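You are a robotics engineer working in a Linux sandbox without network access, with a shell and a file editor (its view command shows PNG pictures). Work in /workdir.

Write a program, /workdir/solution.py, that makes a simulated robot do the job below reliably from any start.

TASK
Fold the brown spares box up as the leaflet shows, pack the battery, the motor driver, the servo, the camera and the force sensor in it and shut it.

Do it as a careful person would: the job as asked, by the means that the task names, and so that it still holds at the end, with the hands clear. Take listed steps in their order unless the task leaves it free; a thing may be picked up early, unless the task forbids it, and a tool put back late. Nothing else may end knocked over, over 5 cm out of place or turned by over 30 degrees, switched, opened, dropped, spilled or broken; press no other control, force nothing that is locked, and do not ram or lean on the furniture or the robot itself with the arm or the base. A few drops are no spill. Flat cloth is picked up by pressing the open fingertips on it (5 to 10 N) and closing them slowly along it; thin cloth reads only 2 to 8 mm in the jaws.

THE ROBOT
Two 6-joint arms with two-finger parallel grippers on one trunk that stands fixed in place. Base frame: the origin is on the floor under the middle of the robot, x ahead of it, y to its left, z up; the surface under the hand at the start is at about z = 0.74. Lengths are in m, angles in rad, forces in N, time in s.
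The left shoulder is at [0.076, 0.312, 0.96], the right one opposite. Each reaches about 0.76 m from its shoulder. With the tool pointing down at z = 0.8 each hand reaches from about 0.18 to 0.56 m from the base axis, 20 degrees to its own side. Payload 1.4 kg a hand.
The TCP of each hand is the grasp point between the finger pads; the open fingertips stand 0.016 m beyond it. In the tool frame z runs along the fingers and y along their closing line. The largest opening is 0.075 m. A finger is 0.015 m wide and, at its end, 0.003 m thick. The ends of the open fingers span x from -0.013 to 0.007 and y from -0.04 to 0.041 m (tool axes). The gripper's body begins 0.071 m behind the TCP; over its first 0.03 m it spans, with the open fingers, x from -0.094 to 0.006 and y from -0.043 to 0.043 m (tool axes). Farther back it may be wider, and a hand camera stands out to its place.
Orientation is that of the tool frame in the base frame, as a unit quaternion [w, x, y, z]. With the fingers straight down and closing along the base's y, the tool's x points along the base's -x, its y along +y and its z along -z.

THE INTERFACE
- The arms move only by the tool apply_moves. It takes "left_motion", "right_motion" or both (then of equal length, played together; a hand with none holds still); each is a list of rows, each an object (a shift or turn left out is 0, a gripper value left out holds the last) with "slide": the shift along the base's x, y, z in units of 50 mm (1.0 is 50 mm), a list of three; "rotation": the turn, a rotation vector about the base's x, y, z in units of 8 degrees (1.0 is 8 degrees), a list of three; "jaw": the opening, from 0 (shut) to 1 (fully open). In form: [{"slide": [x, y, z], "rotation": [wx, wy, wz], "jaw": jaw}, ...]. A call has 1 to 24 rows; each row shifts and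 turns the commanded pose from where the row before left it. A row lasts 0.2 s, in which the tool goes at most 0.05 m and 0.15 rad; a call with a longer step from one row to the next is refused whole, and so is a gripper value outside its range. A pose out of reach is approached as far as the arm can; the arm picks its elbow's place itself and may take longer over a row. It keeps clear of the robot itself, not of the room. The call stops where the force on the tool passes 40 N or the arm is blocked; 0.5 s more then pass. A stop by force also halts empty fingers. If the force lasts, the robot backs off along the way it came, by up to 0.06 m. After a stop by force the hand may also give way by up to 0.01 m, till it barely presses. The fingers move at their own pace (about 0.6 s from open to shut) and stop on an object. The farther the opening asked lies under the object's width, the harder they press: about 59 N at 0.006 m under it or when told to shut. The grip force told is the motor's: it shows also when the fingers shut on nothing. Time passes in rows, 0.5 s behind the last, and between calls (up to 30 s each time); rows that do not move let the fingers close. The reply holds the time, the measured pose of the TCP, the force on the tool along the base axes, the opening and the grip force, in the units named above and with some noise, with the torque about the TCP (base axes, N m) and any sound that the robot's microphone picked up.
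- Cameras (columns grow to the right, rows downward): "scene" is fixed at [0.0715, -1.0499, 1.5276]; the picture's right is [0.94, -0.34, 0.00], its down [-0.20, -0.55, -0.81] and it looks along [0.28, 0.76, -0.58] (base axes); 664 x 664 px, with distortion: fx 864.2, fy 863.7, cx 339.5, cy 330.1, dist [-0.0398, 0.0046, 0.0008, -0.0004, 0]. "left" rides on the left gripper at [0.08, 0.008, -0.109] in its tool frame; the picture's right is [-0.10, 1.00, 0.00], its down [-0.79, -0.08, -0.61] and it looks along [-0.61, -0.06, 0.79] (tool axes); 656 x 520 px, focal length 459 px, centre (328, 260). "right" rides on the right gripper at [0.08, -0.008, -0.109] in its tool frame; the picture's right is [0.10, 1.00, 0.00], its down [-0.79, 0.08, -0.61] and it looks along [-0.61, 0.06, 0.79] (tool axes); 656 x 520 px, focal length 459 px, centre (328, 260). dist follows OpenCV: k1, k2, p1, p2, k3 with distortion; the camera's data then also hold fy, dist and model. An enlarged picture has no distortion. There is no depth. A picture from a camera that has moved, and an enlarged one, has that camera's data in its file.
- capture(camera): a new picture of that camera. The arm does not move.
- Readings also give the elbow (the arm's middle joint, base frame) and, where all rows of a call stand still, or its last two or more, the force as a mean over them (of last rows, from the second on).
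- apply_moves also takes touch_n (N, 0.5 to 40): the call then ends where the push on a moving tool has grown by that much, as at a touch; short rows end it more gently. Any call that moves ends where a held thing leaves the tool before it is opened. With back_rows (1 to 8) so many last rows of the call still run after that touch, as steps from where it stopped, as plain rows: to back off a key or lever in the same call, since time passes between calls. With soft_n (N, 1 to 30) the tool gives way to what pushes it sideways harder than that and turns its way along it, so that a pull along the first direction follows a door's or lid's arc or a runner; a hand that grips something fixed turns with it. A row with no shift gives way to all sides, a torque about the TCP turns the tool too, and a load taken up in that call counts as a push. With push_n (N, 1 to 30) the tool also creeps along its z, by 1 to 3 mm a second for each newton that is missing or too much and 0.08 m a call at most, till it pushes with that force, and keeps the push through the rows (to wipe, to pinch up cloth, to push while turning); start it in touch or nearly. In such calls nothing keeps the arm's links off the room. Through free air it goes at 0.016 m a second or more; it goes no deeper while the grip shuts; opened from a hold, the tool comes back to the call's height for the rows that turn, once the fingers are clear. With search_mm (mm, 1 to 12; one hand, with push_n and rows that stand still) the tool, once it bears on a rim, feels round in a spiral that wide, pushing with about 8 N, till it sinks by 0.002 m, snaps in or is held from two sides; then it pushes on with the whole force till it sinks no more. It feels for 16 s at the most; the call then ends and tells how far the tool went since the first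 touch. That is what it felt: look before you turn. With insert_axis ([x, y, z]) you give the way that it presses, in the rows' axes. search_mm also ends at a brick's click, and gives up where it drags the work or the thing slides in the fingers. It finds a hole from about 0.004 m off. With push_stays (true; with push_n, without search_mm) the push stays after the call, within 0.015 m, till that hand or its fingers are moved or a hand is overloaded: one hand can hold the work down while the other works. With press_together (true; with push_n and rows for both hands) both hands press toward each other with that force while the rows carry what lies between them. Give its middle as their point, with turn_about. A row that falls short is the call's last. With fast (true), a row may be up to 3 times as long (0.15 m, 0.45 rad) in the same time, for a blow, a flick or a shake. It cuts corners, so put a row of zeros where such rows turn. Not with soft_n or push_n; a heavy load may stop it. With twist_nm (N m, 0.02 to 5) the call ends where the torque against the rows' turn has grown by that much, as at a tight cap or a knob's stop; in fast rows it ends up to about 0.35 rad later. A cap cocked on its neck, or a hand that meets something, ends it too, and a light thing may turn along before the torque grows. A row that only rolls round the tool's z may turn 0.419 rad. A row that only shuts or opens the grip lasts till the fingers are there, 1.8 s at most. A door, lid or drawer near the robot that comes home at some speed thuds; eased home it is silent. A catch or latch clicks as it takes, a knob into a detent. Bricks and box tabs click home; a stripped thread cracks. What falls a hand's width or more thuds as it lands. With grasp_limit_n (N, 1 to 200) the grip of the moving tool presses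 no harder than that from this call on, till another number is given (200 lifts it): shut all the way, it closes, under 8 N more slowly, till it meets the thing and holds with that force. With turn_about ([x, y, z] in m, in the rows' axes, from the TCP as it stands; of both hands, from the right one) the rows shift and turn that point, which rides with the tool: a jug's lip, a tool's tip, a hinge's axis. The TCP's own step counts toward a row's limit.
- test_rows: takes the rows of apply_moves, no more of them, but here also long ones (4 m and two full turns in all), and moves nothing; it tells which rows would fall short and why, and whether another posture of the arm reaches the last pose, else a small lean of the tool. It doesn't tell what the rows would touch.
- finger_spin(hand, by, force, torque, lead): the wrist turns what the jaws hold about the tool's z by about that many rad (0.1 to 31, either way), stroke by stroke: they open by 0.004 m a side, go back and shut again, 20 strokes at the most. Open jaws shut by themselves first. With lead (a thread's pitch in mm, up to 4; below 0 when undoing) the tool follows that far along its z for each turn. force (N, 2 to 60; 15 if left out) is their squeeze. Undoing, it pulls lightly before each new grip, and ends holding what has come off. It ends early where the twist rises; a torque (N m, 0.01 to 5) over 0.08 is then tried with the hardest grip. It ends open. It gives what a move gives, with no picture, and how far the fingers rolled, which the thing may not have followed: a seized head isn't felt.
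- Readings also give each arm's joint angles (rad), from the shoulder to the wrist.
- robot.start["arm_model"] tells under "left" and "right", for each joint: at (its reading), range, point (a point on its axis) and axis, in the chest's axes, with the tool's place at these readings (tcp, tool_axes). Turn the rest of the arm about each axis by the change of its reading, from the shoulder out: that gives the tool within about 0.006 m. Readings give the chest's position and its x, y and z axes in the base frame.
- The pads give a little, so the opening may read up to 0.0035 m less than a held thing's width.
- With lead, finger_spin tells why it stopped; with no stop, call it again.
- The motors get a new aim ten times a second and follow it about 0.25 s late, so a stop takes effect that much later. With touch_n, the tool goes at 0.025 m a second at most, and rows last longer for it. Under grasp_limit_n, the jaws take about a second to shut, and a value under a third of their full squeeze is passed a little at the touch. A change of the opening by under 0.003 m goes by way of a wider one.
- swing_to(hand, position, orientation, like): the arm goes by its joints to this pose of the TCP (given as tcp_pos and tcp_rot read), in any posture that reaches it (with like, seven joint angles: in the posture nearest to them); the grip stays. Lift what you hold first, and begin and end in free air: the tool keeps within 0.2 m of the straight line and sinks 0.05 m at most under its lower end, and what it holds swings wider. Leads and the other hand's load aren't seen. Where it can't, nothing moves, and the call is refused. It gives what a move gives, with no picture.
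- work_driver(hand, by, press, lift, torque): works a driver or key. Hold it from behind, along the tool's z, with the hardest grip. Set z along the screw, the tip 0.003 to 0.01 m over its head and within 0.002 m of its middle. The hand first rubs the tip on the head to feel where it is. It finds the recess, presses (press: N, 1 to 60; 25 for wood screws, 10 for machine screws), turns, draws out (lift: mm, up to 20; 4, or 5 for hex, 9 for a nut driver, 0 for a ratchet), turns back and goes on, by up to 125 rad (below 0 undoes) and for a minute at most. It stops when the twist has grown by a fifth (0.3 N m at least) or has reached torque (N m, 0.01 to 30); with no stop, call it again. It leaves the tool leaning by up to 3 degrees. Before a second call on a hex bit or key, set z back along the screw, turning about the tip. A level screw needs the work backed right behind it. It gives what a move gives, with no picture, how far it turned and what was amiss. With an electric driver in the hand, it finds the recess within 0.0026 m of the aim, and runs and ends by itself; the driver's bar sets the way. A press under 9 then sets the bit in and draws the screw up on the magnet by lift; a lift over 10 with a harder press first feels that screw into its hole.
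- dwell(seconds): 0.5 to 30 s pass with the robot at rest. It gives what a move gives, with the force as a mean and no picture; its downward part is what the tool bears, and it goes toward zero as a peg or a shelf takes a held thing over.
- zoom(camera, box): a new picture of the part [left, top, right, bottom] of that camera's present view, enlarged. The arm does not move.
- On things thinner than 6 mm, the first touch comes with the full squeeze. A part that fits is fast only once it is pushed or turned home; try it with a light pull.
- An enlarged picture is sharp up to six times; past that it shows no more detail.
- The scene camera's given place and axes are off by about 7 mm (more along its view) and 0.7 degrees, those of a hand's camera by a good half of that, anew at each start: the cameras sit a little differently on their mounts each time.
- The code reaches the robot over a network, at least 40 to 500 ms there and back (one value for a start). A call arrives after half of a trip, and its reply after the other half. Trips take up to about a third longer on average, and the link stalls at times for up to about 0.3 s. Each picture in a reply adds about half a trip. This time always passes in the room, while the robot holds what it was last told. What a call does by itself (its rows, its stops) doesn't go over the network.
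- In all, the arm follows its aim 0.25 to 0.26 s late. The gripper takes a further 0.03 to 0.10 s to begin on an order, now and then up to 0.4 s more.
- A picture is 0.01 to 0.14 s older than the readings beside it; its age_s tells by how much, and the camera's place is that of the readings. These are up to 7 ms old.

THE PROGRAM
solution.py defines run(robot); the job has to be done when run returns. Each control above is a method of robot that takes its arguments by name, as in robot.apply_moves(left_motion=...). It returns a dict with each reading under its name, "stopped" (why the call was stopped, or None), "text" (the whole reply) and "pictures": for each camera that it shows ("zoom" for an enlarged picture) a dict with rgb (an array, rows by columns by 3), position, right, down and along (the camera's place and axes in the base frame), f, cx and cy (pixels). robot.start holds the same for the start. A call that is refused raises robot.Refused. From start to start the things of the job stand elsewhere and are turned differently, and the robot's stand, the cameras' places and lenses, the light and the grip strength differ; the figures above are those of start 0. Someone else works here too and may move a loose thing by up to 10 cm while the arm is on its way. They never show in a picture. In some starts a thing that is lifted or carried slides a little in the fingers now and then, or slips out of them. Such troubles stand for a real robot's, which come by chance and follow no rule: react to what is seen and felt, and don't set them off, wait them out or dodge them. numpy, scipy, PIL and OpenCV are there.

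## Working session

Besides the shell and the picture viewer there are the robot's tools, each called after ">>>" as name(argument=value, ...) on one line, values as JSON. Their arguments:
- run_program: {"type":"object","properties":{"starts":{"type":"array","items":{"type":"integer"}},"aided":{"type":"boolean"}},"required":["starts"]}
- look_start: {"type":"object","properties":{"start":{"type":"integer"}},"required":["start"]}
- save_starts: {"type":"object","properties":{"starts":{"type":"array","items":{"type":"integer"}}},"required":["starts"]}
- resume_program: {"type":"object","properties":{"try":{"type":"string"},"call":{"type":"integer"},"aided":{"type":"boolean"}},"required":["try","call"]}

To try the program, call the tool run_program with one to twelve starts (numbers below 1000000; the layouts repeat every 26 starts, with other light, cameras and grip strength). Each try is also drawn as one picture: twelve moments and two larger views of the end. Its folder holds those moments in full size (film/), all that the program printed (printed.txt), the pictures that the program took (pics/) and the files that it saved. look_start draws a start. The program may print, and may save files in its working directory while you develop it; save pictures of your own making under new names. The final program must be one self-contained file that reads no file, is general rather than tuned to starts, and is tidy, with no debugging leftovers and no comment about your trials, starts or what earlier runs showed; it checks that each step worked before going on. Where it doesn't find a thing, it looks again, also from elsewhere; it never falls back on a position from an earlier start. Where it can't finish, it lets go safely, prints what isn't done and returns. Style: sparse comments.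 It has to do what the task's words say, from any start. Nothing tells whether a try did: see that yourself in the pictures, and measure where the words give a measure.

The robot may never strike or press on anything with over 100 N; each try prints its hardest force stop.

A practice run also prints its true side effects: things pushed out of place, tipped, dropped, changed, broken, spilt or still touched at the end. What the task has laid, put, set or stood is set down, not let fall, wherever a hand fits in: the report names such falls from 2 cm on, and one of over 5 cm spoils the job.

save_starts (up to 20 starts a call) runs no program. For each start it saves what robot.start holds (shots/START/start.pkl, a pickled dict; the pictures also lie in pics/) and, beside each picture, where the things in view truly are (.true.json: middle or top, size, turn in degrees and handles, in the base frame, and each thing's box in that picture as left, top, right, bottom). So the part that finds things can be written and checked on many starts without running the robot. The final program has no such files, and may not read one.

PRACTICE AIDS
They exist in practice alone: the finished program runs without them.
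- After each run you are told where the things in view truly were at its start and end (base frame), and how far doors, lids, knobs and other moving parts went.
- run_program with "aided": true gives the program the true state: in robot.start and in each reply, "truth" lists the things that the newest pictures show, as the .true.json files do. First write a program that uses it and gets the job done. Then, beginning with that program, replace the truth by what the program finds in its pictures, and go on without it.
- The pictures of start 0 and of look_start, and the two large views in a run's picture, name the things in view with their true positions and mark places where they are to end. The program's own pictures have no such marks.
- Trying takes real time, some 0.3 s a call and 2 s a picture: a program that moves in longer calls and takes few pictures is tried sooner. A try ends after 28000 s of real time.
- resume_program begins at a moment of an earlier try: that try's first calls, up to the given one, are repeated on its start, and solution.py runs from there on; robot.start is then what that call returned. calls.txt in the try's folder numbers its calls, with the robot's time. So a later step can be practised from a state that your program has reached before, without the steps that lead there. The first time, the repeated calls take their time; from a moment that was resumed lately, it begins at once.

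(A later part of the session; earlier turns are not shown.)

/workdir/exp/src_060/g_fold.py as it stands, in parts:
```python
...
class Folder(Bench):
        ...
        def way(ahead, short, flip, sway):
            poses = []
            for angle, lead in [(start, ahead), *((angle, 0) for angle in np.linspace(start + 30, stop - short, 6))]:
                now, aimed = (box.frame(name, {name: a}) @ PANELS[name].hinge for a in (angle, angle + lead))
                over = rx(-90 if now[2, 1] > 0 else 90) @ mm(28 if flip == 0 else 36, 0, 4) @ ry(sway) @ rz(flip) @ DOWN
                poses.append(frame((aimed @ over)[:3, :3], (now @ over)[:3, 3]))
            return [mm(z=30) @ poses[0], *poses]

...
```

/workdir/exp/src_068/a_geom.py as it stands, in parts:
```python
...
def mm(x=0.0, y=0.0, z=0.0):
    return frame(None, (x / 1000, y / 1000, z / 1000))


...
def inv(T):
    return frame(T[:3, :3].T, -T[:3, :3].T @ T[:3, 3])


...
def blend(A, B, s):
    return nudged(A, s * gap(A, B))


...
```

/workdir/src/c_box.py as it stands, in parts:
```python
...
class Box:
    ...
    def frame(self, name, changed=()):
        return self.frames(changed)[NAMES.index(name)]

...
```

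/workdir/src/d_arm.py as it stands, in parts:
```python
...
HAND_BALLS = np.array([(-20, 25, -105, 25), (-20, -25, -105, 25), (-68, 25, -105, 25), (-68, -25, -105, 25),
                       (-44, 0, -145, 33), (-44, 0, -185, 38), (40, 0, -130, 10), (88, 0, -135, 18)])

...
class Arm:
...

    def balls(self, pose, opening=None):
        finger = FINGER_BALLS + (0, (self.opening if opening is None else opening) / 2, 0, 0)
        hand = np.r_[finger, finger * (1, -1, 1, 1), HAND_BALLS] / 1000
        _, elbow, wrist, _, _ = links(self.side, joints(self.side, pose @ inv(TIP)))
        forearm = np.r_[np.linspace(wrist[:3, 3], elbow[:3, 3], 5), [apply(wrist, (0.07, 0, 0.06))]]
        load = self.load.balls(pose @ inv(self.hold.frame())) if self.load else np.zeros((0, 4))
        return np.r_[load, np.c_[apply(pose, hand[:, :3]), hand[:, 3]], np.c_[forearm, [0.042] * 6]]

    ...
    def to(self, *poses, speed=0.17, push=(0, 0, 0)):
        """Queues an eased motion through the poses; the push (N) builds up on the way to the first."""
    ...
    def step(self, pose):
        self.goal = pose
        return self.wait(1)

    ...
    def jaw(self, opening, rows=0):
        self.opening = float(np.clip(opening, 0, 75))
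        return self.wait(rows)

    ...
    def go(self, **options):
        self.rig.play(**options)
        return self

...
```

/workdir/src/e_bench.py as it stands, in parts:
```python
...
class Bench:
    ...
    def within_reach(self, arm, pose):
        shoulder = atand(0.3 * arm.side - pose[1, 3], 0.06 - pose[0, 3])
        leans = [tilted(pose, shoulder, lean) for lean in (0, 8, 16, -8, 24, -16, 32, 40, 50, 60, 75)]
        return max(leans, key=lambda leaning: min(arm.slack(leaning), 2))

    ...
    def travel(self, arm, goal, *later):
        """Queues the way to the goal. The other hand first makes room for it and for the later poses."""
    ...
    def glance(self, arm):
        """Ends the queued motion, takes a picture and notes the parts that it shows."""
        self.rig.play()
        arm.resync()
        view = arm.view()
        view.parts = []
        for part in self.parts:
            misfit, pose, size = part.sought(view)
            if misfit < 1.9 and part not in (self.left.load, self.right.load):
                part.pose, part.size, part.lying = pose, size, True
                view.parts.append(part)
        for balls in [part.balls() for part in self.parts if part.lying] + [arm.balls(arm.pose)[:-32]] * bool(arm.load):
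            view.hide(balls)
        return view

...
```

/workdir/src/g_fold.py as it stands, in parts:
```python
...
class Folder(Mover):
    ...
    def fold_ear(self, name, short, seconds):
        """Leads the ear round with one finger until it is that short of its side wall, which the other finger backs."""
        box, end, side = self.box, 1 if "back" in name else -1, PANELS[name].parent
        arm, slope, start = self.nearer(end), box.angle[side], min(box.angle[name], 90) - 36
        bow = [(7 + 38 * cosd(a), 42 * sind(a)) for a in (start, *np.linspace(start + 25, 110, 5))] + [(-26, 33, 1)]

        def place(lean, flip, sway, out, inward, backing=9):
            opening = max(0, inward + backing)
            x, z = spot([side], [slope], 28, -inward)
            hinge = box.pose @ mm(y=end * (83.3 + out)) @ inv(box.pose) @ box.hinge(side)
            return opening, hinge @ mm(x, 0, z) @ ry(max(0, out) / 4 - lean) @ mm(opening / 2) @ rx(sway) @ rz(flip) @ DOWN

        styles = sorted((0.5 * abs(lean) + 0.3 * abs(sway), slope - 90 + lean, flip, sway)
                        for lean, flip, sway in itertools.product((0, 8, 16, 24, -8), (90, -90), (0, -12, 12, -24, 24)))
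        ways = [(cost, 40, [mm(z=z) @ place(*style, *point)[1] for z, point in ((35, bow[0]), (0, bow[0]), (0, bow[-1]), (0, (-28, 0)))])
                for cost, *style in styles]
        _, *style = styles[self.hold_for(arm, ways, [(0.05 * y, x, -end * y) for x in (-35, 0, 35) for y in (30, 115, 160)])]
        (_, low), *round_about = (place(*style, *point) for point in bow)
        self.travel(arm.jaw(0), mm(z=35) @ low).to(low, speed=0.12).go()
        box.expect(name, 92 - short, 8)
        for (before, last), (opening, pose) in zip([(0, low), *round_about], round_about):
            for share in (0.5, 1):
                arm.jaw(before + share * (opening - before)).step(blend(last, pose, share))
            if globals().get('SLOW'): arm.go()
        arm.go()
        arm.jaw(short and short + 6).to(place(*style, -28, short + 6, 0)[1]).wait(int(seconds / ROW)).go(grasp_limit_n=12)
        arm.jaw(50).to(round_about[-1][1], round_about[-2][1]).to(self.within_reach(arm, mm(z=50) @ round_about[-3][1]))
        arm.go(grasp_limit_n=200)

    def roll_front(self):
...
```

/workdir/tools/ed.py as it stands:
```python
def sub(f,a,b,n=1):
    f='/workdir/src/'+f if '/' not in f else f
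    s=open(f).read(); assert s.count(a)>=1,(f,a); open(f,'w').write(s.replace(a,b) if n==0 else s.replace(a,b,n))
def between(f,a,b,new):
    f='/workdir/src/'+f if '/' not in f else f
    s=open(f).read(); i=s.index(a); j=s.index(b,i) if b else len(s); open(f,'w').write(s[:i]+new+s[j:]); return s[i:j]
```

View /workdir/v/a.png

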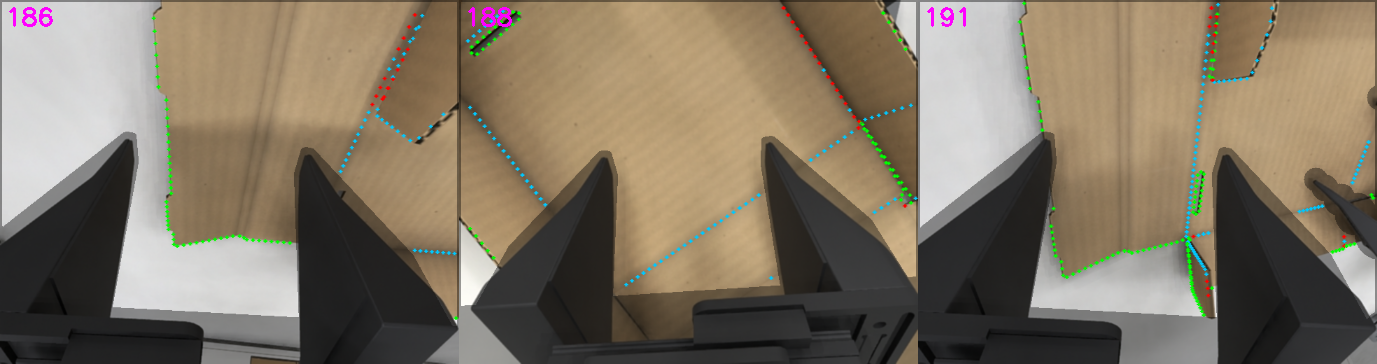

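```bash
cd /workdir && ./py - <<'E'
from ed import *
f='src/d_arm.py'
sub(f,"(-44, 0, -145, 33), (-44, 0, -185, 38), (40, 0, -130, 10), (88, 0, -135, 18)])","(-87, 36, -94, 11), (-87, -36, -94, 11), (-44, 0, -145, 33), (-44, 0, -185, 38),\n                       (40, 0, -130, 10), (88, 0, -135, 18)])")
sub(f,"""        load = self.load.balls(pose @ inv(self.hold.frame())) if self.load else np.zeros((0, 4))
        return np.r_[load, np.c_""","""        return np.r_[self.cargo(pose), np.c_""")
sub(f,"    def balls(self, pose, opening=None):","""    def cargo(self, pose):
        return self.load.balls(pose @ inv(self.hold.frame())) if self.load else np.zeros((0, 4))

    def balls(self, pose, opening=None):""")
sub('src/e_bench.py'," + [arm.balls(arm.pose)[:-32]] * bool(arm.load):"," + [arm.cargo(arm.pose)]:")
f='src/g_fold.py'
sub(f,"""        styles = sorted((0.5 * abs(lean) + 0.3 * abs(sway), slope - 90 + lean, flip, sway)
                        for lean, flip, sway in itertools.product((0, 8, 16, 24, -8), (90, -90), (0, -12, 12, -24, 24)))""",
"""        styles = sorted((0.5 * abs(lean) + abs(sway - 26), slope - 90 + lean, flip, sway * end * (1 if "left" in name else -1))
                        for lean, flip, sway in itertools.product((0, 8, 16, 24, -8), (90, -90), (26, 20, 32, 10)))""")
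sub(f,"""        arm.jaw(50).to(round_about[-1][1], round_about[-2][1]).to(self.within_reach(arm, mm(z=50) @ round_about[-3][1]))
        arm.go(grasp_limit_n=200)
""","""        lead(round_about[:-4:-1])
        arm.to(self.within_reach(arm, mm(z=50) @ arm.goal)).go(grasp_limit_n=200)
""")
between(f,"        for (before, last), (opening, pose) in zip([(0, low)","        arm.jaw(short and","""        lead(round_about).go()
""")
sub(f,"""        (_, low), *round_about = (place(*style, *point) for point in bow)
        self.travel(arm.jaw(0), mm(z=35) @ low).to(low, speed=0.12).go()""","""        round_about = [place(*style, *point) for point in bow]
        self.travel(arm.jaw(0), mm(z=35) @ round_about[0][1]).jaw(round_about[0][0]).to(round_about[0][1], speed=0.12).go()""")
sub(f,"""        styles = sorted((0.5 * abs(lean) + abs(sway - 26)""","""        def lead(way):
            for (before, last), (opening, pose) in zip(way, way[1:]):
                arm.jaw((before + opening) / 2).step(blend(last, pose, 0.5)).jaw(opening).step(pose)
            return arm

        styles = sorted((0.5 * abs(lean) + abs(sway - 26)""")
sub(f,"lead(round_about[:-4:-1])","lead([(arm.width, arm.goal), *round_about[:-4:-1]])")
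E
(./py tools/dry2.py all 3 1 5 2>&1 | grep -v '^solo\|^pick\|^packed\|^held' | cut -c1-250); ./mk main
```

```text
=== layout 3
site [377.0165  30.    ] [-56.087   41.3715  89.0777   5.0271  88.9082] [ 425.  280.  615.  308.  366. -368.  355. -260.  669.  179.]
room [0.021 0.041 0.089 0.005 0.089] [[0.53, 0.4], [0.62, 0.31], [0.37, -0.37], [0.36, -0.26], [0.67, 0.18]] 20.6
hold 12 417 0.050 4.0 75
hold 12 417 0.044 0.0 75
hold 12 284 0.069 0.0 75
hold 12 285 0.054 4.0 75
hold 2 165 0.029 3.34 75
hold 3 22 0.041 3.34 75
[[35.0, 36.0, 0], [2.0, -28.0, 90], [-40.0, 35.0, 180], [50.0, -27.0, -90], [-48.0, -26.0, 90]]
sim 491 106 68 cpu 34 plan 0.9
=== layout 1
site [395.  80.] [-1.0441 89.0539 24.0851 -2.6679 23.5597] [ 515.  478.  658.  487.  411. -229.  488. -173.  635.  397.]
room [-0.001  0.089  0.024 -0.003  0.024] [[0.52, 0.48], [0.66, 0.49], [0.41, -0.23], [0.49, -0.17], [0.64, 0.4]] 4.6000000000000005
hold 12 415 0.038 0.0 75
hold 6 415 0.054 8.0 75
hold 12 245 0.042 4.0 75
hold 12 246 0.049 0.0 75
hold 2 168 0.029 3.34 75
hold 3 22 0.037 3.34 75
[[35.0, 36.0, 0], [2.0, -28.0, 90], [-40.0, 31.0, 180], [50.0, -27.0, -90], [-48.0, -26.0, 180]]
sim 466 110 68 cpu 32 plan 0.4
=== layout 5
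site [375.  70.] [ 58.2475 117.771    2.1867 -67.1716  20.2552] [ 638.  213.  530.  430.  284. -336.  278. -207.  370.  374.]
room [0.058 0.118 0.002 0.015 0.02 ] [[0.64, 0.21], [0.53, 0.43], [0.28, -0.34], [0.52, -0.33], [0.37, 0.37]] 20.200000000000003
hold 12 378 0.040 0.0 75
hold 12 378 0.053 0.0 75
hold 12 296 0.047 4.0 75
hold 8 295 0.042 8.0 75
hold 3 112 0.032 3.34 75
hold 2 28 0.048 5.84 75
[[35.0, 32.0, 180], [2.0, -28.0, 90], [-40.0, 35.0, 0], [50.0, -27.0, 180], [-48.0, -26.0, 180]]
sim 485 111 65 cpu 29 plan 0.0
```

>>> run_program(starts=[0,1,2,3,5,6,9,12], aided=true)

```text
start 0: the program ran to its end; ended at 700 s after 310 calls; force stops 2, the hardest at 40 N; side effects: none; picture: runs/073_start0/film.png
truly, at the start (base frame, m): brown spares box middle [0.412, -0.065, 0.741], turned 19.0 degrees; battery middle [0.443, 0.382, 0.749], turned -148.0 degrees; brown spares box inside top [0.411, -0.064, 0.743], turned 19.0 degrees; motor driver middle [0.536, 0.402, 0.749], turned 115.0 degrees; servo middle [0.472, -0.353, 0.75], turned 67.0 degrees; camera middle [0.286, -0.376, 0.75], turned 87.0 degrees; force sensor middle [0.426, 0.291, 0.749], turned -47.0 degrees; brown spares box left side middle [0.302, -0.102, 0.741], turned to 0.0 degrees (shut 90.0, open 0.0); brown spares box left front ear middle [0.338, -0.209, 0.741], turned to -0.0 degrees (shut 90.0, open 0.0); brown spares box left back ear middle [0.267, 0.002, 0.741], turned to 0.0 degrees (shut 90.0, open 0.0); brown spares box front wall middle [0.447, -0.17, 0.741], turned to -0.0 degrees (shut 90.0, open 0.0); brown spares box back wall middle [0.376, 0.04, 0.741], turned to -0.0 degrees (shut 90.0, open 0.0); brown spares box wall top middle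 [0.456, -0.196, 0.741], turned to -0.0 degrees (shut 90.0, open 0.0); brown spares box inner wall middle [0.464, -0.222, 0.741], turned to 0.0 degrees (shut 90.0, open 0.0); brown spares box right side middle [0.521, -0.028, 0.741], turned to 0.0 degrees (shut 90.0, open 0.0); brown spares box left lid wing middle [0.242, 0.109, 0.741], turned to 0.0 degrees (shut 90.0, open 0.0)
truly, at the end (base frame, m): brown spares box middle [0.366, 0.032, 0.741], turned 5.0 degrees; battery middle [0.445, 0.465, 0.749], turned 149.0 degrees; brown spares box inside top [0.366, 0.033, 0.743], turned 5.0 degrees; motor driver middle [0.536, 0.402, 0.749], turned 115.0 degrees; servo middle [0.472, -0.353, 0.75], turned 67.0 degrees; camera middle [0.286, -0.376, 0.75], turned 87.0 degrees; force sensor middle [0.347, 0.467, 0.749], turned 45.0 degrees; brown spares box lid flap middle [0.339, 0.348, 0.742], turned to 0.1 degrees (shut 90.0, open 0.0); brown spares box lid middle [0.348, 0.247, 0.741], turned to -0.0 degrees (shut 90.0, open 0.0); brown spares box left lid wing middle [0.242, 0.241, 0.742], turned to 0.2 degrees (shut 90.0, open 0.0); brown spares box right lid wing middle [0.453, 0.259, 0.742], turned to 0.5 degrees (shut 90.0, open 0.0); brown spares box left back ear middle [0.281, 0.109, 0.775], turned to 88.7 degrees (shut 90.0, open 0.0); brown spares box back wall middle [0.357, 0.142, 0.741], turned to 0.0 degrees (shut 90.0, open 0.0); brown spares box inner wall middle [0.376, -0.077, 0.811], turned to 40.6 degrees (shut 90.0, open 0.0); brown spares box right back ear middle [0.438, 0.121, 0.775], turned to 90.5 degrees (shut 90.0, open 0.0); brown spares box wall top middle [0.376, -0.081, 0.785], turned to 4.8 degrees (shut 90.0, open 0.0)
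truly, parts that move: brown spares box left side turns from 90 (shut) to 0 (open) degrees: 0 at the start, 0 to 131 on the way, 62.4 at the end; brown spares box left front ear turns from 90 (shut) to 0 (open) degrees: -0 at the start, -0 to 144.8 on the way, 80.5 at the end; brown spares box left back ear turns from 90 (shut) to 0 (open) degrees: 0 at the start, 0 to 172 on the way, 88.7 at the end; brown spares box front wall turns from 90 (shut) to 0 (open) degrees: -0 at the start, -0.1 to 105 on the way, 58.1 at the end; brown spares box back wall turns from 90 (shut) to 0 (open) degrees: -0 at the start, -0.1 to 1.1 on the way, 0 at the end; brown spares box wall top turns from 90 (shut) to 0 (open) degrees: -0 at the start, -14.4 to 78.1 on the way, 4.8 at the end; brown spares box inner wall turns from 90 (shut) to 0 (open) degrees: 0 at the start, 0 to 122.3 on the way, 40.6 at the end; brown spares box right side turns from 90 (shut) to 0 (open) degrees: 0 at the start, 0 to 130.6 on the way, 61.7 at the end

start 1: the program ran to its end; ended at 279 s after 118 calls; force stops 1, the hardest at 40 N; side effects: spares on the floor; picture: runs/073_start1/film.png
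truly, at the start (base frame, m): brown spares box middle [0.545, 0.104, 0.741], turned 17.0 degrees; battery middle [0.515, 0.478, 0.749], turned -34.0 degrees; brown spares box inside top [0.545, 0.106, 0.743], turned 17.0 degrees; motor driver middle [0.658, 0.487, 0.749], turned -159.0 degrees; servo middle [0.411, -0.229, 0.75], turned -115.0 degrees; camera middle [0.488, -0.173, 0.75], turned -130.0 degrees; force sensor middle [0.635, 0.397, 0.749], turned 128.0 degrees; brown spares box lid flap middle [0.451, 0.407, 0.741], turned to 0.0 degrees (shut 90.0, open 0.0); brown spares box left lid wing middle [0.379, 0.282, 0.741], turned to 0.0 degrees (shut 90.0, open 0.0); brown spares box lid middle [0.481, 0.31, 0.741], turned to 0.0 degrees (shut 90.0, open 0.0)
truly, at the end (base frame, m): brown spares box middle [0.549, -0.016, 0.008], turned 85.0 degrees; battery middle [0.515, 0.478, 0.749], turned -34.0 degrees; brown spares box inside top [0.547, -0.016, 0.01], turned 85.0 degrees; motor driver middle [0.658, 0.487, 0.749], turned -159.0 degrees; servo middle [0.411, -0.229, 0.75], turned -115.0 degrees; camera middle [0.488, -0.173, 0.75], turned -130.0 degrees; force sensor middle [0.635, 0.397, 0.749], turned 128.0 degrees
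truly, parts that move: brown spares box lid flap turns from 90 (shut) to 0 (open) degrees: 0 at the start, 0 to 0.4 on the way, 0.4 at the end; brown spares box left lid wing turns from 90 (shut) to 0 (open) degrees: 0 at the start, 0 to 0.4 on the way, 0.3 at the end; brown spares box lid turns from 90 (shut) to 0 (open) degrees: 0 at the start, -0.1 to 0 on the way, 0 at the end; brown spares box left back ear turns from 90 (shut) to 0 (open) degrees: 0 at the start, 0 to 0.1 on the way, 0.1 at the end; brown spares box back wall turns from 90 (shut) to 0 (open) degrees: -0 at the start, -0 to 0.2 on the way, 0.1 at the end; brown spares box left side turns from 90 (shut) to 0 (open) degrees: 0 at the start, -1.2 to 0 on the way, -1.1 at the end; brown spares box right lid wing turns from 90 (shut) to 0 (open) degrees: 0 at the start, 0 to 0.3 on the way, 0.3 at the end; brown spares box left front ear turns from 90 (shut) to 0 (open) degrees: -0 at the start, -0 to 0.1 on the way, 0.1 at the end

start 2: the program ran to its end; ended at 330 s after 119 calls; force stops 1, the hardest at 42 N; side effects: spares on the floor; picture: runs/073_start2/film.png
truly, at the start (base frame, m): brown spares box middle [0.471, -0.113, 0.741], turned -18.0 degrees; battery middle [0.364, 0.109, 0.749], turned -49.0 degrees; brown spares box inside top [0.471, -0.112, 0.743], turned -18.0 degrees; motor driver middle [0.625, 0.243, 0.749], turned 14.0 degrees; servo middle [0.374, -0.364, 0.75], turned -76.0 degrees; camera middle [0.563, -0.426, 0.75], turned 99.0 degrees; force sensor middle [0.663, 0.369, 0.749], turned 91.0 degrees; brown spares box left front ear middle [0.326, -0.184, 0.741], turned to -0.0 degrees (shut 90.0, open 0.0); brown spares box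 left side middle [0.361, -0.077, 0.741], turned to 0.0 degrees (shut 90.0, open 0.0); brown spares box front wall middle [0.436, -0.218, 0.741], turned to -0.0 degrees (shut 90.0, open 0.0); brown spares box wall top middle [0.428, -0.245, 0.741], turned to -0.0 degrees (shut 90.0, open 0.0); brown spares box inner wall middle [0.419, -0.27, 0.741], turned to 0.0 degrees (shut 90.0, open 0.0); brown spares box left back ear middle [0.395, 0.027, 0.741], turned to 0.0 degrees (shut 90.0, open 0.0); brown spares box back wall middle [0.505, -0.008, 0.741], turned to -0.0 degrees (shut 90.0, open 0.0); brown spares box right front ear middle [0.546, -0.256, 0.741], turned to -0.0 degrees (shut 90.0, open 0.0); brown spares box right side middle [0.581, -0.149, 0.741], turned to 0.0 degrees (shut 90.0, open 0.0)
truly, at the end (base frame, m): brown spares box middle [0.316, -0.273, 0.002], turned -65.0 degrees; battery middle [0.541, 0.404, 0.749], turned -89.0 degrees; brown spares box inside top [0.318, -0.272, 0.003], turned -65.0 degrees; servo middle [0.374, -0.364, 0.75], turned -76.0 degrees; camera middle [0.563, -0.426, 0.75], turned 99.0 degrees; force sensor middle [0.663, 0.369, 0.749], turned 91.0 degrees
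truly, parts that move: brown spares box left front ear turns from 90 (shut) to 0 (open) degrees: -0 at the start, -0 to -0 on the way, -0 at the end; brown spares box left side turns from 90 (shut) to 0 (open) degrees: 0 at the start, 0 to 0.4 on the way, 0.4 at the end; brown spares box front wall turns from 90 (shut) to 0 (open) degrees: -0 at the start, -0 to 0.4 on the way, 0.1 at the end; brown spares box wall top turns from 90 (shut) to 0 (open) degrees: -0 at the start, -0 to -0 on the way, 0 at the end; brown spares box inner wall turns from 90 (shut) to 0 (open) degrees: 0 at the start, 0 to 0 on the way, 0 at the end; brown spares box left back ear turns from 90 (shut) to 0 (open) degrees: 0 at the start, 0 to 0.4 on the way, 0.3 at the end; brown spares box back wall turns from 90 (shut) to 0 (open) degrees: -0 at the start, -1 to 0.1 on the way, -1 at the end; brown spares box right front ear turns from 90 (shut) to 0 (open) degrees: -0 at the start, -1.3 to 0.2 on the way, -0.9 at the end

start 3: the program ran to its end; ended at 797 s after 323 calls; force stops 4, the hardest at 47 N; side effects: none; picture: runs/073_start3/film.png
truly, at the start (base frame, m): brown spares box middle [0.538, -0.122, 0.741], turned 37.0 degrees; battery middle [0.425, 0.28, 0.749], turned 21.0 degrees; brown spares box inside top [0.537, -0.12, 0.743], turned 37.0 degrees; motor driver middle [0.615, 0.308, 0.749], turned 154.0 degrees; servo middle [0.366, -0.368, 0.75], turned -116.0 degrees; camera middle [0.355, -0.26, 0.75], turned -77.0 degrees; force sensor middle [0.669, 0.179, 0.749], turned 52.0 degrees; brown spares box left back ear middle [0.38, -0.104, 0.741], turned to 0.0 degrees (shut 90.0, open 0.0); brown spares box left side middle [0.446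, -0.192, 0.741], turned to 0.0 degrees (shut 90.0, open 0.0); brown spares box left lid wing middle [0.321, -0.011, 0.741], turned to 0.0 degrees (shut 90.0, open 0.0); brown spares box back wall middle [0.471, -0.033, 0.741], turned to -0.0 degrees (shut 90.0, open 0.0); brown spares box left front ear middle [0.514, -0.281, 0.741], turned to -0.0 degrees (shut 90.0, open 0.0); brown spares box lid middle [0.408, 0.051, 0.741], turned to 0.0 degrees (shut 90.0, open 0.0); brown spares box front wall middle [0.605, -0.21, 0.741], turned to -0.0 degrees (shut 90.0, open 0.0); brown spares box wall top middle [0.622, -0.232, 0.741], turned to -0.0 degrees (shut 90.0, open 0.0); brown spares box inner wall middle [0.638, -0.253, 0.741], turned to 0.0 degrees (shut 90.0, open 0.0)
truly, at the end (base frame, m): brown spares box middle [0.391, 0.022, 0.742], turned -7.0 degrees; battery middle [0.536, 0.395, 0.749], turned 96.0 degrees; motor driver middle [0.615, 0.308, 0.749], turned 154.0 degrees; servo middle [0.366, -0.368, 0.75], turned -116.0 degrees; camera middle [0.355, -0.26, 0.75], turned -77.0 degrees; force sensor middle [0.669, 0.179, 0.749], turned 52.0 degrees; brown spares box left lid wing middle [0.316, 0.252, 0.752], turned to 35.1 degrees (shut 90.0, open 0.0); brown spares box lid flap middle [0.43, 0.337, 0.742], turned to 0.6 degrees (shut 90.0, open 0.0); brown spares box lid middle [0.417, 0.237, 0.741], turned to 0.1 degrees (shut 90.0, open 0.0); brown spares box left back ear middle [0.337, 0.112, 0.766], turned to 90.5 degrees (shut 90.0, open 0.0); brown spares box back wall middle [0.404, 0.132, 0.742], turned to -0.1 degrees (shut 90.0, open 0.0); brown spares box right lid wing middle [0.523, 0.227, 0.742], turned to 0.8 degrees (shut 90.0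, open 0.0); brown spares box right back ear middle [0.466, 0.097, 0.766], turned to 89.7 degrees (shut 90.0, open 0.0); brown spares box front wall middle [0.38, -0.064, 0.766], turned to 89.5 degrees (shut 90.0, open 0.0); brown spares box left side middle [0.299, 0.033, 0.766], turned to 88.8 degrees (shut 90.0, open 0.0); brown spares box right side middle [0.482, 0.011, 0.766], turned to 88.8 degrees (shut 90.0, open 0.0)
truly, parts that move: brown spares box left back ear turns from 90 (shut) to 0 (open) degrees: 0 at the start, 0 to 172 on the way, 90.5 at the end; brown spares box left side turns from 90 (shut) to 0 (open) degrees: 0 at the start, 0 to 131.8 on the way, 88.8 at the end; brown spares box left lid wing turns from 90 (shut) to 0 (open) degrees: 0 at the start, 0 to 88.2 on the way, 35.1 at the end; brown spares box back wall turns from 90 (shut) to 0 (open) degrees: -0 at the start, -0.2 to 0.2 on the way, -0.1 at the end; brown spares box left front ear turns from 90 (shut) to 0 (open) degrees: -0 at the start, -0.1 to 138.6 on the way, 89.6 at the end; brown spares box lid turns from 90 (shut) to 0 (open) degrees: 0 at the start, -0.2 to 0.2 on the way, 0.1 at the end; brown spares box front wall turns from 90 (shut) to 0 (open) degrees: -0 at the start, -1 to 93.1 on the way, 89.5 at the end; brown spares box wall top turns from 90 (shut) to 0 (open) degrees: -0 at the start, -0 to 87.2 on the way, 79.9 at the end

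start 5: the program ran to its end; ended at 810 s after 311 calls; force stops 2, the hardest at 44 N; side effects: none; picture: runs/073_start5/film.png
truly, at the start (base frame, m): brown spares box middle [0.417, 0.04, 0.741], turned -167.0 degrees; battery middle [0.638, 0.213, 0.749], turned -47.0 degrees; brown spares box inside top [0.417, 0.038, 0.743], turned -167.0 degrees; motor driver middle [0.53, 0.43, 0.749], turned 95.0 degrees; servo middle [0.284, -0.336, 0.75], turned 121.0 degrees; camera middle [0.278, -0.207, 0.75], turned 38.0 degrees; force sensor middle [0.37, 0.374, 0.749], turned -64.0 degrees; brown spares box right side middle [0.304, 0.014, 0.741], turned to 0.0 degrees (shut 90.0, open 0.0); brown spares box right back ear middle [0.328, -0.093, 0.741], turned to 0.0 degrees (shut 90.0, open 0.0); brown spares box right front ear middle [0.279, 0.124, 0.741], turned to -0.0 degrees (shut 90.0, open 0.0); brown spares box back wall middle [0.441, -0.068, 0.741], turned to -0.0 degrees (shut 90.0, open 0.0); brown spares box right lid wing middle [0.362, -0.197, 0.741], turned to 0.0 degrees (shut 90.0, open 0.0); brown spares box lid middle [0.465, -0.171, 0.741], turned to 0.0 degrees (shut 90.0, open 0.0); brown spares box front wall middle [0.392, 0.148, 0.741], turned to -0.0 degrees (shut 90.0, open 0.0); brown spares box wall top middle [0.386, 0.175, 0.741], turned to -0.0 degrees (shut 90.0, open 0.0); brown spares box inner wall middle [0.38, 0.201, 0.741], turned to 0.0 degrees (shut 90.0, open 0.0)
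truly, at the end (base frame, m): brown spares box middle [0.39, 0.065, 0.741], turned -175.0 degrees; battery middle [0.638, 0.213, 0.749], turned -47.0 degrees; brown spares box inside top [0.39, 0.064, 0.743], turned -175.0 degrees; motor driver middle [0.53, 0.43, 0.749], turned 95.0 degrees; servo middle [0.284, -0.336, 0.75], turned 121.0 degrees; camera middle [0.519, -0.334, 0.75], turned 29.0 degrees; force sensor middle [0.37, 0.374, 0.749], turned -64.0 degrees; brown spares box wall top middle [0.379, 0.181, 0.783], turned to 34.5 degrees (shut 90.0, open 0.0); brown spares box inner wall middle [0.381, 0.161, 0.798], turned to 62.9 degrees (shut 90.0, open 0.0); brown spares box lid flap middle [0.42, -0.251, 0.742], turned to 0.3 degrees (shut 90.0, open 0.0); brown spares box right front ear middle [0.311, 0.148, 0.773], turned to 77.1 degrees (shut 90.0, open 0.0); brown spares box front wall middle [0.38, 0.166, 0.76], turned to 51.6 degrees (shut 90.0, open 0.0); brown spares box right lid wing middle [0.306, -0.163, 0.742], turned to 0.3 degrees (shut 90.0, open 0.0); brown spares box lid middle [0.411, -0.15, 0.742], turned to -0.3 degrees (shut 90.0, open 0.0); brown spares box right side middle [0.292, 0.056, 0.765], turned to 73.3 degrees (shut 90.0, open 0.0); brown spares box left lid wing middle [0.516, -0.143, 0.742], turned to 0.2 degrees (shut 90.0, open 0.0)
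truly, parts that move: brown spares box right side turns from 90 (shut) to 0 (open) degrees: 0 at the start, 0 to 127.5 on the way, 73.3 at the end; brown spares box right back ear turns from 90 (shut) to 0 (open) degrees: 0 at the start, 0 to 172 on the way, 79.3 at the end; brown spares box right front ear turns from 90 (shut) to 0 (open) degrees: -0 at the start, -0 to 136.8 on the way, 77.1 at the end; brown spares box back wall turns from 90 (shut) to 0 (open) degrees: -0 at the start, -0.1 to 0.8 on the way, 0.2 at the end; brown spares box right lid wing turns from 90 (shut) to 0 (open) degrees: 0 at the start, 0 to 0.4 on the way, 0.3 at the end; brown spares box lid turns from 90 (shut) to 0 (open) degrees: 0 at the start, -0.3 to 0 on the way, -0.3 at the end; brown spares box front wall turns from 90 (shut) to 0 (open) degrees: -0 at the start, -0.6 to 93.5 on the way, 51.6 at the end; brown spares box wall top turns from 90 (shut) to 0 (open) degrees: -0 at the start, -0 to 78.5 on the way, 34.5 at the end

start 6: the program ran to its end; ended at 768 s after 302 calls; force stops 2, the hardest at 42 N; side effects: none; picture: runs/073_start6/film.png
truly, at the start (base frame, m): brown spares box middle [0.493, -0.056, 0.741], turned 5.0 degrees; battery middle [0.562, 0.362, 0.749], turned 32.0 degrees; brown spares box inside top [0.493, -0.054, 0.743], turned 5.0 degrees; motor driver middle [0.703, 0.38, 0.749], turned 8.0 degrees; servo middle [0.323, -0.168, 0.75], turned 46.0 degrees; camera middle [0.313, -0.285, 0.75], turned -98.0 degrees; force sensor middle [0.356, 0.337, 0.749], turned 55.0 degrees; brown spares box left side middle [0.378, -0.065, 0.741], turned to 0.0 degrees (shut 90.0, open 0.0); brown spares box left front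 ear middle [0.387, -0.177, 0.741], turned to -0.0 degrees (shut 90.0, open 0.0); brown spares box left back ear middle [0.369, 0.044, 0.741], turned to 0.0 degrees (shut 90.0, open 0.0); brown spares box front wall middle [0.502, -0.166, 0.741], turned to -0.0 degrees (shut 90.0, open 0.0); brown spares box wall top middle [0.505, -0.193, 0.741], turned to -0.0 degrees (shut 90.0, open 0.0); brown spares box back wall middle [0.484, 0.055, 0.741], turned to -0.0 degrees (shut 90.0, open 0.0); brown spares box left lid wing middle [0.369, 0.154, 0.741], turned to 0.0 degrees (shut 90.0, open 0.0); brown spares box inner wall middle [0.507, -0.22, 0.741], turned to 0.0 degrees (shut 90.0, open 0.0); brown spares box lid flap middle [0.466, 0.26, 0.741], turned to 0.0 degrees (shut 90.0, open 0.0)
truly, at the end (base frame, m): brown spares box middle [0.369, 0.051, 0.741], turned -3.0 degrees; battery middle [0.563, 0.362, 0.749], turned 31.0 degrees; brown spares box inside top [0.369, 0.053, 0.743], turned -3.0 degrees; motor driver middle [0.703, 0.38, 0.749], turned 8.0 degrees; servo middle [0.46, -0.275, 0.75], turned 0.0 degrees; camera middle [0.313, -0.285, 0.75], turned -98.0 degrees; force sensor middle [0.359, 0.457, 0.749], turned 128.0 degrees; brown spares box lid flap middle [0.385, 0.368, 0.742], turned to 0.5 degrees (shut 90.0, open 0.0); brown spares box left lid wing middle [0.274, 0.275, 0.742], turned to 0.4 degrees (shut 90.0, open 0.0); brown spares box lid middle [0.38, 0.267, 0.742], turned to -0.1 degrees (shut 90.0, open 0.0); brown spares box left back ear middle [0.301, 0.137, 0.772], turned to 91.1 degrees (shut 90.0, open 0.0); brown spares box right lid wing middle [0.485, 0.265, 0.742], turned to 0.7 degrees (shut 90.0, open 0.0); brown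 spares box back wall middle [0.375, 0.162, 0.742], turned to 0.1 degrees (shut 90.0, open 0.0); brown spares box right back ear middle [0.444, 0.13, 0.771], turned to 90.8 degrees (shut 90.0, open 0.0); brown spares box wall top middle [0.364, -0.062, 0.785], turned to 32.1 degrees (shut 90.0, open 0.0); brown spares box inner wall middle [0.365, -0.041, 0.8], turned to 62.5 degrees (shut 90.0, open 0.0)
truly, parts that move: brown spares box left side turns from 90 (shut) to 0 (open) degrees: 0 at the start, 0 to 126.1 on the way, 73.3 at the end; brown spares box left front ear turns from 90 (shut) to 0 (open) degrees: -0 at the start, -0 to 138.6 on the way, 78.2 at the end; brown spares box left back ear turns from 90 (shut) to 0 (open) degrees: 0 at the start, 0 to 172 on the way, 91.1 at the end; brown spares box front wall turns from 90 (shut) to 0 (open) degrees: -0 at the start, -0 to 98.6 on the way, 56.3 at the end; brown spares box wall top turns from 90 (shut) to 0 (open) degrees: -0 at the start, -0 to 91.2 on the way, 32.1 at the end; brown spares box back wall turns from 90 (shut) to 0 (open) degrees: -0 at the start, -0.8 to 1.2 on the way, 0.1 at the end; brown spares box left lid wing turns from 90 (shut) to 0 (open) degrees: 0 at the start, 0 to 0.5 on the way, 0.4 at the end; brown spares box inner wall turns from 90 (shut) to 0 (open) degrees: 0 at the start, -0.1 to 119.3 on the way, 62.5 at the end

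start 9: the program ran to its end; ended at 148 s after 76 calls; force stops 0; side effects: none; picture: runs/073_start9/film.png
truly, at the start (base frame, m): brown spares box middle [0.382, 0.043, 0.741], turned 6.0 degrees; brown spares box inside top [0.381, 0.045, 0.743], turned 6.0 degrees; motor driver middle [0.209, 0.203, 0.749], turned 73.0 degrees; servo middle [0.228, -0.105, 0.75], turned -87.0 degrees; camera middle [0.234, -0.226, 0.75], turned 179.0 degrees; force sensor middle [0.52, 0.401, 0.749], turned -164.0 degrees; brown spares box left side middle [0.267, 0.03, 0.741], turned to 0.0 degrees (shut 90.0, open 0.0); brown spares box left front ear middle [0.279, -0.081, 0.741], turned to -0.0 degrees (shut 90.0, open 0.0); brown spares box left back ear middle [0.254, 0.14, 0.741], turned to 0.0 degrees (shut 90.0, open 0.0); brown spares box front wall middle [0.394, -0.067, 0.741], turned to -0.0 degrees (shut 90.0, open 0.0); brown spares box wall top middle [0.397, -0.094, 0.741], turned to -0.0 degrees (shut 90.0, open 0.0); brown spares box back wall middle [0.369, 0.154, 0.741], turned to -0.0 degrees (shut 90.0, open 0.0); brown spares box lid middle [0.357, 0.258, 0.741], turned to 0.0 degrees (shut 90.0, open 0.0); brown spares box inner wall middle [0.4, -0.121, 0.741], turned to 0.0 degrees (shut 90.0, open 0.0); brown spares box left lid wing middle [0.252, 0.25, 0.741], turned to 0.0 degrees (shut 90.0, open 0.0); brown spares box lid flap middle [0.346, 0.359, 0.741], turned to 0.0 degrees (shut 90.0, open 0.0)
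truly, at the end (base frame, m): brown spares box middle [0.382, 0.043, 0.741], turned 6.0 degrees; brown spares box inside top [0.381, 0.045, 0.743], turned 6.0 degrees; motor driver middle [0.37, 0.498, 0.749], turned 29.0 degrees; servo middle [0.228, -0.105, 0.75], turned -87.0 degrees; camera middle [0.234, -0.226, 0.75], turned 179.0 degrees; force sensor middle [0.52, 0.401, 0.749], turned -164.0 degrees; brown spares box lid flap middle [0.346, 0.359, 0.741], turned to 0.0 degrees (shut 90.0, open 0.0); brown spares box lid middle [0.357, 0.258, 0.741], turned to 0.0 degrees (shut 90.0, open 0.0); brown spares box left lid wing middle [0.252, 0.25, 0.741], turned to 0.0 degrees (shut 90.0, open 0.0); socket middle [0.49, -0.571, 0.974], turned -92.0 degrees; brown spares box right lid wing middle [0.462, 0.273, 0.741], turned to 0.0 degrees (shut 90.0, open 0.0); brown spares box back wall middle [0.369, 0.154, 0.741], turned to -0.0 degrees (shut 90.0, open 0.0); brown spares box left back ear middle [0.254, 0.14, 0.741], turned to 0.0 degrees (shut 90.0, open 0.0); brown spares box inner wall middle [0.4, -0.121, 0.741], turned to 0.0 degrees (shut 90.0, open 0.0); brown spares box right back ear middle [0.484, 0.166, 0.741], turned to 0.0 degrees (shut 90.0, open 0.0); brown spares box left front ear middle [0.279, -0.081, 0.741], turned to -0.0 degrees (shut 90.0, open 0.0)
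truly, parts that move: brown spares box left side turns from 90 (shut) to 0 (open) degrees: 0 at the start, 0 to 0 on the way, 0 at the end; brown spares box left front ear turns from 90 (shut) to 0 (open) degrees: -0 at the start, -0 to -0 on the way, -0 at the end; brown spares box left back ear turns from 90 (shut) to 0 (open) degrees: 0 at the start, 0 to 0 on the way, 0 at the end; brown spares box front wall turns from 90 (shut) to 0 (open) degrees: -0 at the start, -0 to -0 on the way, -0 at the end; brown spares box wall top turns from 90 (shut) to 0 (open) degrees: -0 at the start, -0 to -0 on the way, -0 at the end; brown spares box back wall turns from 90 (shut) to 0 (open) degrees: -0 at the start, -0 to -0 on the way, -0 at the end; brown spares box lid turns from 90 (shut) to 0 (open) degrees: 0 at the start, 0 to 0 on the way, 0 at the end; brown spares box inner wall turns from 90 (shut) to 0 (open) degrees: 0 at the start, 0 to 0 on the way, 0 at the end

start 12: the program ran to its end; ended at 1129 s after 505 calls; force stops 3, the hardest at 46 N; side effects: none; picture: runs/073_start12/film.png
truly, at the start (base frame, m): brown spares box middle [0.377, 0.036, 0.741], turned 21.0 degrees; battery middle [0.303, 0.406, 0.749], turned -165.0 degrees; brown spares box inside top [0.376, 0.037, 0.743], turned 21.0 degrees; motor driver middle [0.572, 0.326, 0.749], turned 171.0 degrees; servo middle [0.243, -0.243, 0.75], turned -152.0 degrees; camera middle [0.323, -0.25, 0.75], turned -32.0 degrees; force sensor middle [0.274, 0.534, 0.749], turned 72.0 degrees; brown spares box lid middle [0.299, 0.238, 0.741], turned to 0.0 degrees (shut 90.0, open 0.0); brown spares box lid flap middle [0.263, 0.332, 0.741], turned to 0.0 degrees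 (shut 90.0, open 0.0); brown spares box right lid wing middle [0.397, 0.278, 0.741], turned to 0.0 degrees (shut 90.0, open 0.0); brown spares box back wall middle [0.337, 0.139, 0.741], turned to -0.0 degrees (shut 90.0, open 0.0); brown spares box left lid wing middle [0.2, 0.203, 0.741], turned to 0.0 degrees (shut 90.0, open 0.0); socket middle [0.49, -0.621, 0.974], turned -92.0 degrees; brown spares box right back ear middle [0.445, 0.18, 0.741], turned to 0.0 degrees (shut 90.0, open 0.0); brown spares box left back ear middle [0.23, 0.097, 0.741], turned to 0.0 degrees (shut 90.0, open 0.0); brown spares box left front ear middle [0.309, -0.111, 0.741], turned to -0.0 degrees (shut 90.0, open 0.0)
truly, at the end (base frame, m): brown spares box middle [0.376, 0.017, 0.741], turned 5.0 degrees; battery middle [0.408, 0.056, 0.752], turned -175.0 degrees; brown spares box inside top [0.376, 0.018, 0.743], turned 5.0 degrees; motor driver middle [0.386, -0.01, 0.752], turned 96.0 degrees; servo middle [0.333, 0.049, 0.753], turned -175.0 degrees; camera middle [0.424, -0.005, 0.753], turned -85.0 degrees; force sensor middle [0.335, -0.015, 0.752], turned -23.0 degrees; brown spares box lid flap middle [0.352, 0.299, 0.856], turned to 32.8 degrees (shut 90.0, open 0.0); brown spares box left lid wing middle [0.276, 0.205, 0.82], turned to 99.3 degrees (shut 90.0, open 0.0); brown spares box lid middle [0.359, 0.217, 0.802], turned to -2.2 degrees (shut 90.0, open 0.0); brown spares box right lid wing middle [0.445, 0.219, 0.82], turned to 93.0 degrees (shut 90.0, open 0.0); socket middle [0.49, -0.621, 0.974], turned -92.0 degrees; brown spares box back wall middle [0.367, 0.124, 0.753], turned to 29.2 degrees (shut 90.0, open 0.0); brown spares box left back ear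 middle [0.304, 0.094, 0.766], turned to 90.1 degrees (shut 90.0, open 0.0); brown spares box right back ear middle [0.434, 0.105, 0.766], turned to 91.0 degrees (shut 90.0, open 0.0); brown spares box left front ear middle [0.321, -0.072, 0.766], turned to 89.6 degrees (shut 90.0, open 0.0)
truly, parts that move: brown spares box lid turns from 90 (shut) to 0 (open) degrees: 0 at the start, -2.2 to 11.1 on the way, -2.2 at the end; brown spares box lid flap turns from 90 (shut) to 0 (open) degrees: 0 at the start, 0 to 123.6 on the way, 32.8 at the end; brown spares box right lid wing turns from 90 (shut) to 0 (open) degrees: 0 at the start, 0 to 172 on the way, 93 at the end; brown spares box back wall turns from 90 (shut) to 0 (open) degrees: -0 at the start, -0.4 to 90.1 on the way, 29.2 at the end; brown spares box left lid wing turns from 90 (shut) to 0 (open) degrees: 0 at the start, 0 to 172 on the way, 99.3 at the end; brown spares box right back ear turns from 90 (shut) to 0 (open) degrees: 0 at the start, -1.5 to 172 on the way, 91 at the end; brown spares box left back ear turns from 90 (shut) to 0 (open) degrees: 0 at the start, 0 to 172 on the way, 90.1 at the end; brown spares box left front ear turns from 90 (shut) to 0 (open) degrees: -0 at the start, -0 to 137.9 on the way, 89.6 at the end
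```

```bash
cd /workdir; for d in runs/073*; do echo $d; grep -a 'STOPPED\|REACH\|^Stopped\|Trace\|Error\|The box' $d/log.txt | uniq -c; done
```

```text
runs/073_start0
      1 STOPPED stopped in row 7 (right hand): the force on the tool passed its limit at 40 N (the readings are from after the stop); the commanded pose is now the measured one
      1 STOPPED stopped in row 8 (left hand): the force on the tool passed its limit at 40 N (the readings are from after the stop); the commanded pose is now the measured one
      1 Stopped, as the inner wall's tabs would not go home. Not done: fold the tray, fold the lid, pack the parts, shut the box.
runs/073_start1
      1 STOPPED stopped in row 8 (left hand): the force on the tool passed its limit at 40 N (the readings are from after the stop); the commanded pose is now the measured one
      1 Stopped, as the box's left side is not to be seen. Not done: fold the tray, fold the lid, pack the parts, shut the box.
runs/073_start12
      1 STOPPED an arm fell short
      1 STOPPED stopped in row 2 (left hand): the force on the tool passed its limit at 40 N (the readings are from after the stop); the commanded pose is now the measured one
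      1 STOPPED stopped in row 7 (left hand): the force on the tool passed its limit at 46 N (the readings are from after the stop); the commanded pose is now the measured one
      1 STOPPED stopped in row 7 (left hand): the force on the tool passed its limit at 45 N (the readings are from after the stop); the commanded pose is now the measured one
      1 STOPPED the box has moved
      1 STOPPED the lid would not come down
      1 The box is folded, packed and shut.
runs/073_start2
      1 STOPPED stopped in row 7 (left hand): the force on the tool passed its limit at 42 N (the readings are from after the stop); the commanded pose is now the measured one
      1 Stopped, as the box's left side is not to be seen. Not done: fold the tray, fold the lid, pack the parts, shut the box.
runs/073_start3
      1 STOPPED stopped in row 8 (left hand): the force on the tool passed its limit at 40 N (the readings are from after the stop); the commanded pose is now the measured one
      1 STOPPED stopped in row 6 (left hand): the force on the tool passed its limit at 47 N (the readings are from after the stop); the commanded pose is now the measured one
      1 Stopped, as the left wing would not stay up. Not done: fold the lid, pack the parts, shut the box.
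runs/073_start5
      1 STOPPED stopped in row 7 (left hand): the force on the tool passed its limit at 40 N (the readings are from after the stop); the commanded pose is now the measured one
      1 STOPPED stopped in row 7 (left hand): the force on the tool passed its limit at 44 N (the readings are from after the stop); the commanded pose is now the measured one
      1 Stopped, as the inner wall's tabs would not go home. Not done: fold the tray, fold the lid, pack the parts, shut the box.
runs/073_start6
      2 STOPPED the inner wall sticks on the ears
      1 STOPPED stopped in row 7 (right hand): the force on the tool passed its limit at 42 N (the readings are from after the stop); the commanded pose is now the measured one
      1 STOPPED stopped in row 2 (right hand): the force on the tool passed its limit at 40 N (the readings are from after the stop); the commanded pose is now the measured one
      1 Stopped, as the inner wall's tabs would not go home. Not done: fold the tray, fold the lid, pack the parts, shut the box.
runs/073_start9
      5 STOPPED an arm fell short
      1 Stopped, as the servo would not be set aside. Not done: find the blank and the parts, fold the tray, fold the lid, pack the parts, shut the box.
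```

```bash
cd /workdir && ./lg 073_start1 1000 >/dev/null; cat > lg <<'E'
#!/bin/bash
# lg RUN [from] [to]
d=$(ls -d runs/${1} 2>/dev/null || ls -d runs/${1}* | tail -1)
tac $d/log.txt | awk '!(/ fit / && $1==p){print} {p=(/ fit /?$1:"")}' | tac | awk -v a=${2:-0} -v b=${3:-9999} '{if($1~/^#/) n=substr($1,2)+0} n>=a&&n<=b' | grep -av ',200 d\|^#[0-9]* t[0-9]* |' | sed 's/ (the readings.*//; s/; the commanded.*//; s/ cam [-0-9,]*//' | cut -c1-${W:-160}
E
./lg 073_start1 0 95 | tail -52; grep site runs/073_start[12]/log.txt
```

```text
#47 t89 l 94,31,17 d 0,0,0 F -4,1,7 w44.7 | box 410,79,2
STOPPED stopped in row 8 (left hand): the force on the tool passed its limit at 40 N
#49 t92 l 94,31,80 d -2,1,-1 F 2,-2,-2 w56.4 | box 409,80,2
#51 t96 l -54,104,131 d -0,0,-0 F -0,-1,-1 w74.3 | box 409,80,2
  #52 fit 335/358 box 408,84,3.0 rs=0~1(0)
solo right side left 0 2.0 38
#53 t99 l 107,0,29 d 1,-0,3 F -7,5,1 w74.3 | box 409,80,2
  #54 fit 178/190 box 408,81,2.7
#55 t102 l 107,-0,2 d -2,3,-3 F -5,1,16 w74.2 | box 409,80,2
#56 t103 l 107,-0,2 d -2,4,-5 F -3,-0,24 w74.1 | box 409,80,2
#57 t104 l 107,-0,1 d -5,4,-6 F 3,-1,25 w65.0 | box 409,80,2
#58 t106 l 99,-0,17 d -12,7,-10 F -9,-1,28 w40.6 | box 411,80,2 rs=6
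#59 t110 l 107,-0,36 d 1,-1,3 F -6,3,-0 w74.8 | box 411,80,2
  #60 fit 190/197 box 410,82,2.9 rs=5~1(6)
solo right side left 0 2.0 38
#61 t112 l 107,0,29 d -0,-1,1 F 5,-3,-0 w74.8 | box 411,80,2
  #62 fit 177/191 box 410,82,2.9
#63 t115 l 107,-0,2 d -2,1,-2 F -4,-1,19 w74.8 | box 411,80,2
#64 t116 l 107,-0,2 d -3,2,-4 F -3,-2,24 w74.7 | box 411,80,2
#65 t117 l 107,-0,1 d -4,2,-4 F 4,-2,23 w66.4 | box 413,80,2
#66 t120 l 98,-0,17 d -2,4,-3 F -6,-1,26 w48.6 | box 406,81,1 rs=48
#67 t123 l 107,-0,36 d 1,0,1 F -1,0,0 w74.9 | box 398,83,0 rs=23
  #68 fit 137/157 box 397,85,1.1 rs=22~1(23)
solo right side left 50 3.0 35
#70 t132 l 105,50,44 d -1,-1,0 F -5,2,1 w74.9 | box 398,83,0
  #71 fit 153/163 box 397,81,1.2
#73 t139 l 74,50,26 d 2,-3,3 F -4,1,8 w2.7 | box 405,76,2 rs=125
#74 t144 l 100,50,84 d -2,0,-2 F 5,-1,-1 w74.6 | box 392,77,2 rs=64
  #75 fit 161/182 box 391,74,2.4 rs=64~1(64)
solo right side left 0 0.0 36.0
#77 t151 l 84,0,69 d -1,-0,0 F -2,0,1 w74.6 | box 392,77,2
  #78 fit 168/185 box 390,77,2.3
#79 t155 l 80,0,7 d -3,1,-2 F 2,0,17 w74.6 | box 392,77,2
#80 t158 l 56,0,12 d 2,3,0 F -1,0,13 w31.8 | box 392,77,2 rs=134
held box 392,77,2 rs=131 -48.9414520533789 36.0
#82 t164 l 92,0,84 d -0,2,-3 F 0,-1,-2 w74.5 | box 392,77,2 rs=74
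  #83 fit 193/202 box 390,78,2.8 rs=72~1(74) rfe=-0~1(-0) rbe=-8~8(-0)
solo left side left 0 0.0 38
#84 t168 l -108,0,29 d -0,0,-1 F 1,-2,-2 w74.5 | box 392,77,2
  #85 fit 122/124 box 389,78,2.5 rbe=-8~8(-0)
#86 t170 l -108,0,2 d -2,1,-1 F -1,-0,11 w74.5 | box 392,77,2
#87 t171 l -108,0,2 d -3,2,-4 F -3,-1,15 w74.4 | box 375,77,2/tilt40
   !! 88 ['heard: thud']
#88 t172 l -108,0,2 d -12,3,-14 F -2,1,1 w74.5 | box 321,-9,96/tilt63 rs=65
   !! 89 ['heard: thud']
#89 t173 l -108,0,2 d -14,4,-18 F -0,0,3 w74.5 | box 548,-16,85/tilt3
#90 t174 l -108,0,2 d -14,4,-18 F -0,0,1 w74.5 | box 548,-16,85/tilt3
#91 t176 l -108,0,1 d -13,2,-19 F -2,2,1 w53.5 | box 548,-16,85/tilt3
#92 t178 l -101,0,14 d 3,-7,-20 F -6,-2,22 w36.7 | box 548,-16,85/tilt3
#93 t182 l -108,0,36 d 0,1,0 F 2,-2,-2 w74.5 | box 548,-16,85/tilt3
  #94 fit 24/101 box 411,61,-1.8 rs=72~10 rfe=0~10 rbe=-8~10 ls=129~8
#95 t186 l -54,104,131 d 1,-1,-0 F 1,1,-2 w74.5 | box 548,-16,85/tilt3
runs/073_start1/log.txt:site [395.  80.] [ 0.14 91.6  20.48 -0.46 22.48] [ 509.43  481.85  652.95  494.27  412.9  -225.45  492.43 -174.1   629.28  402.14]
runs/073_start2/log.txt:site [395.  30.] [-68.57  -7.86  70.78 124.86  90.93] [ 369.01  104.02  633.44  237.63  375.28 -367.15  567.19 -426.96  668.93  365.96]
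```

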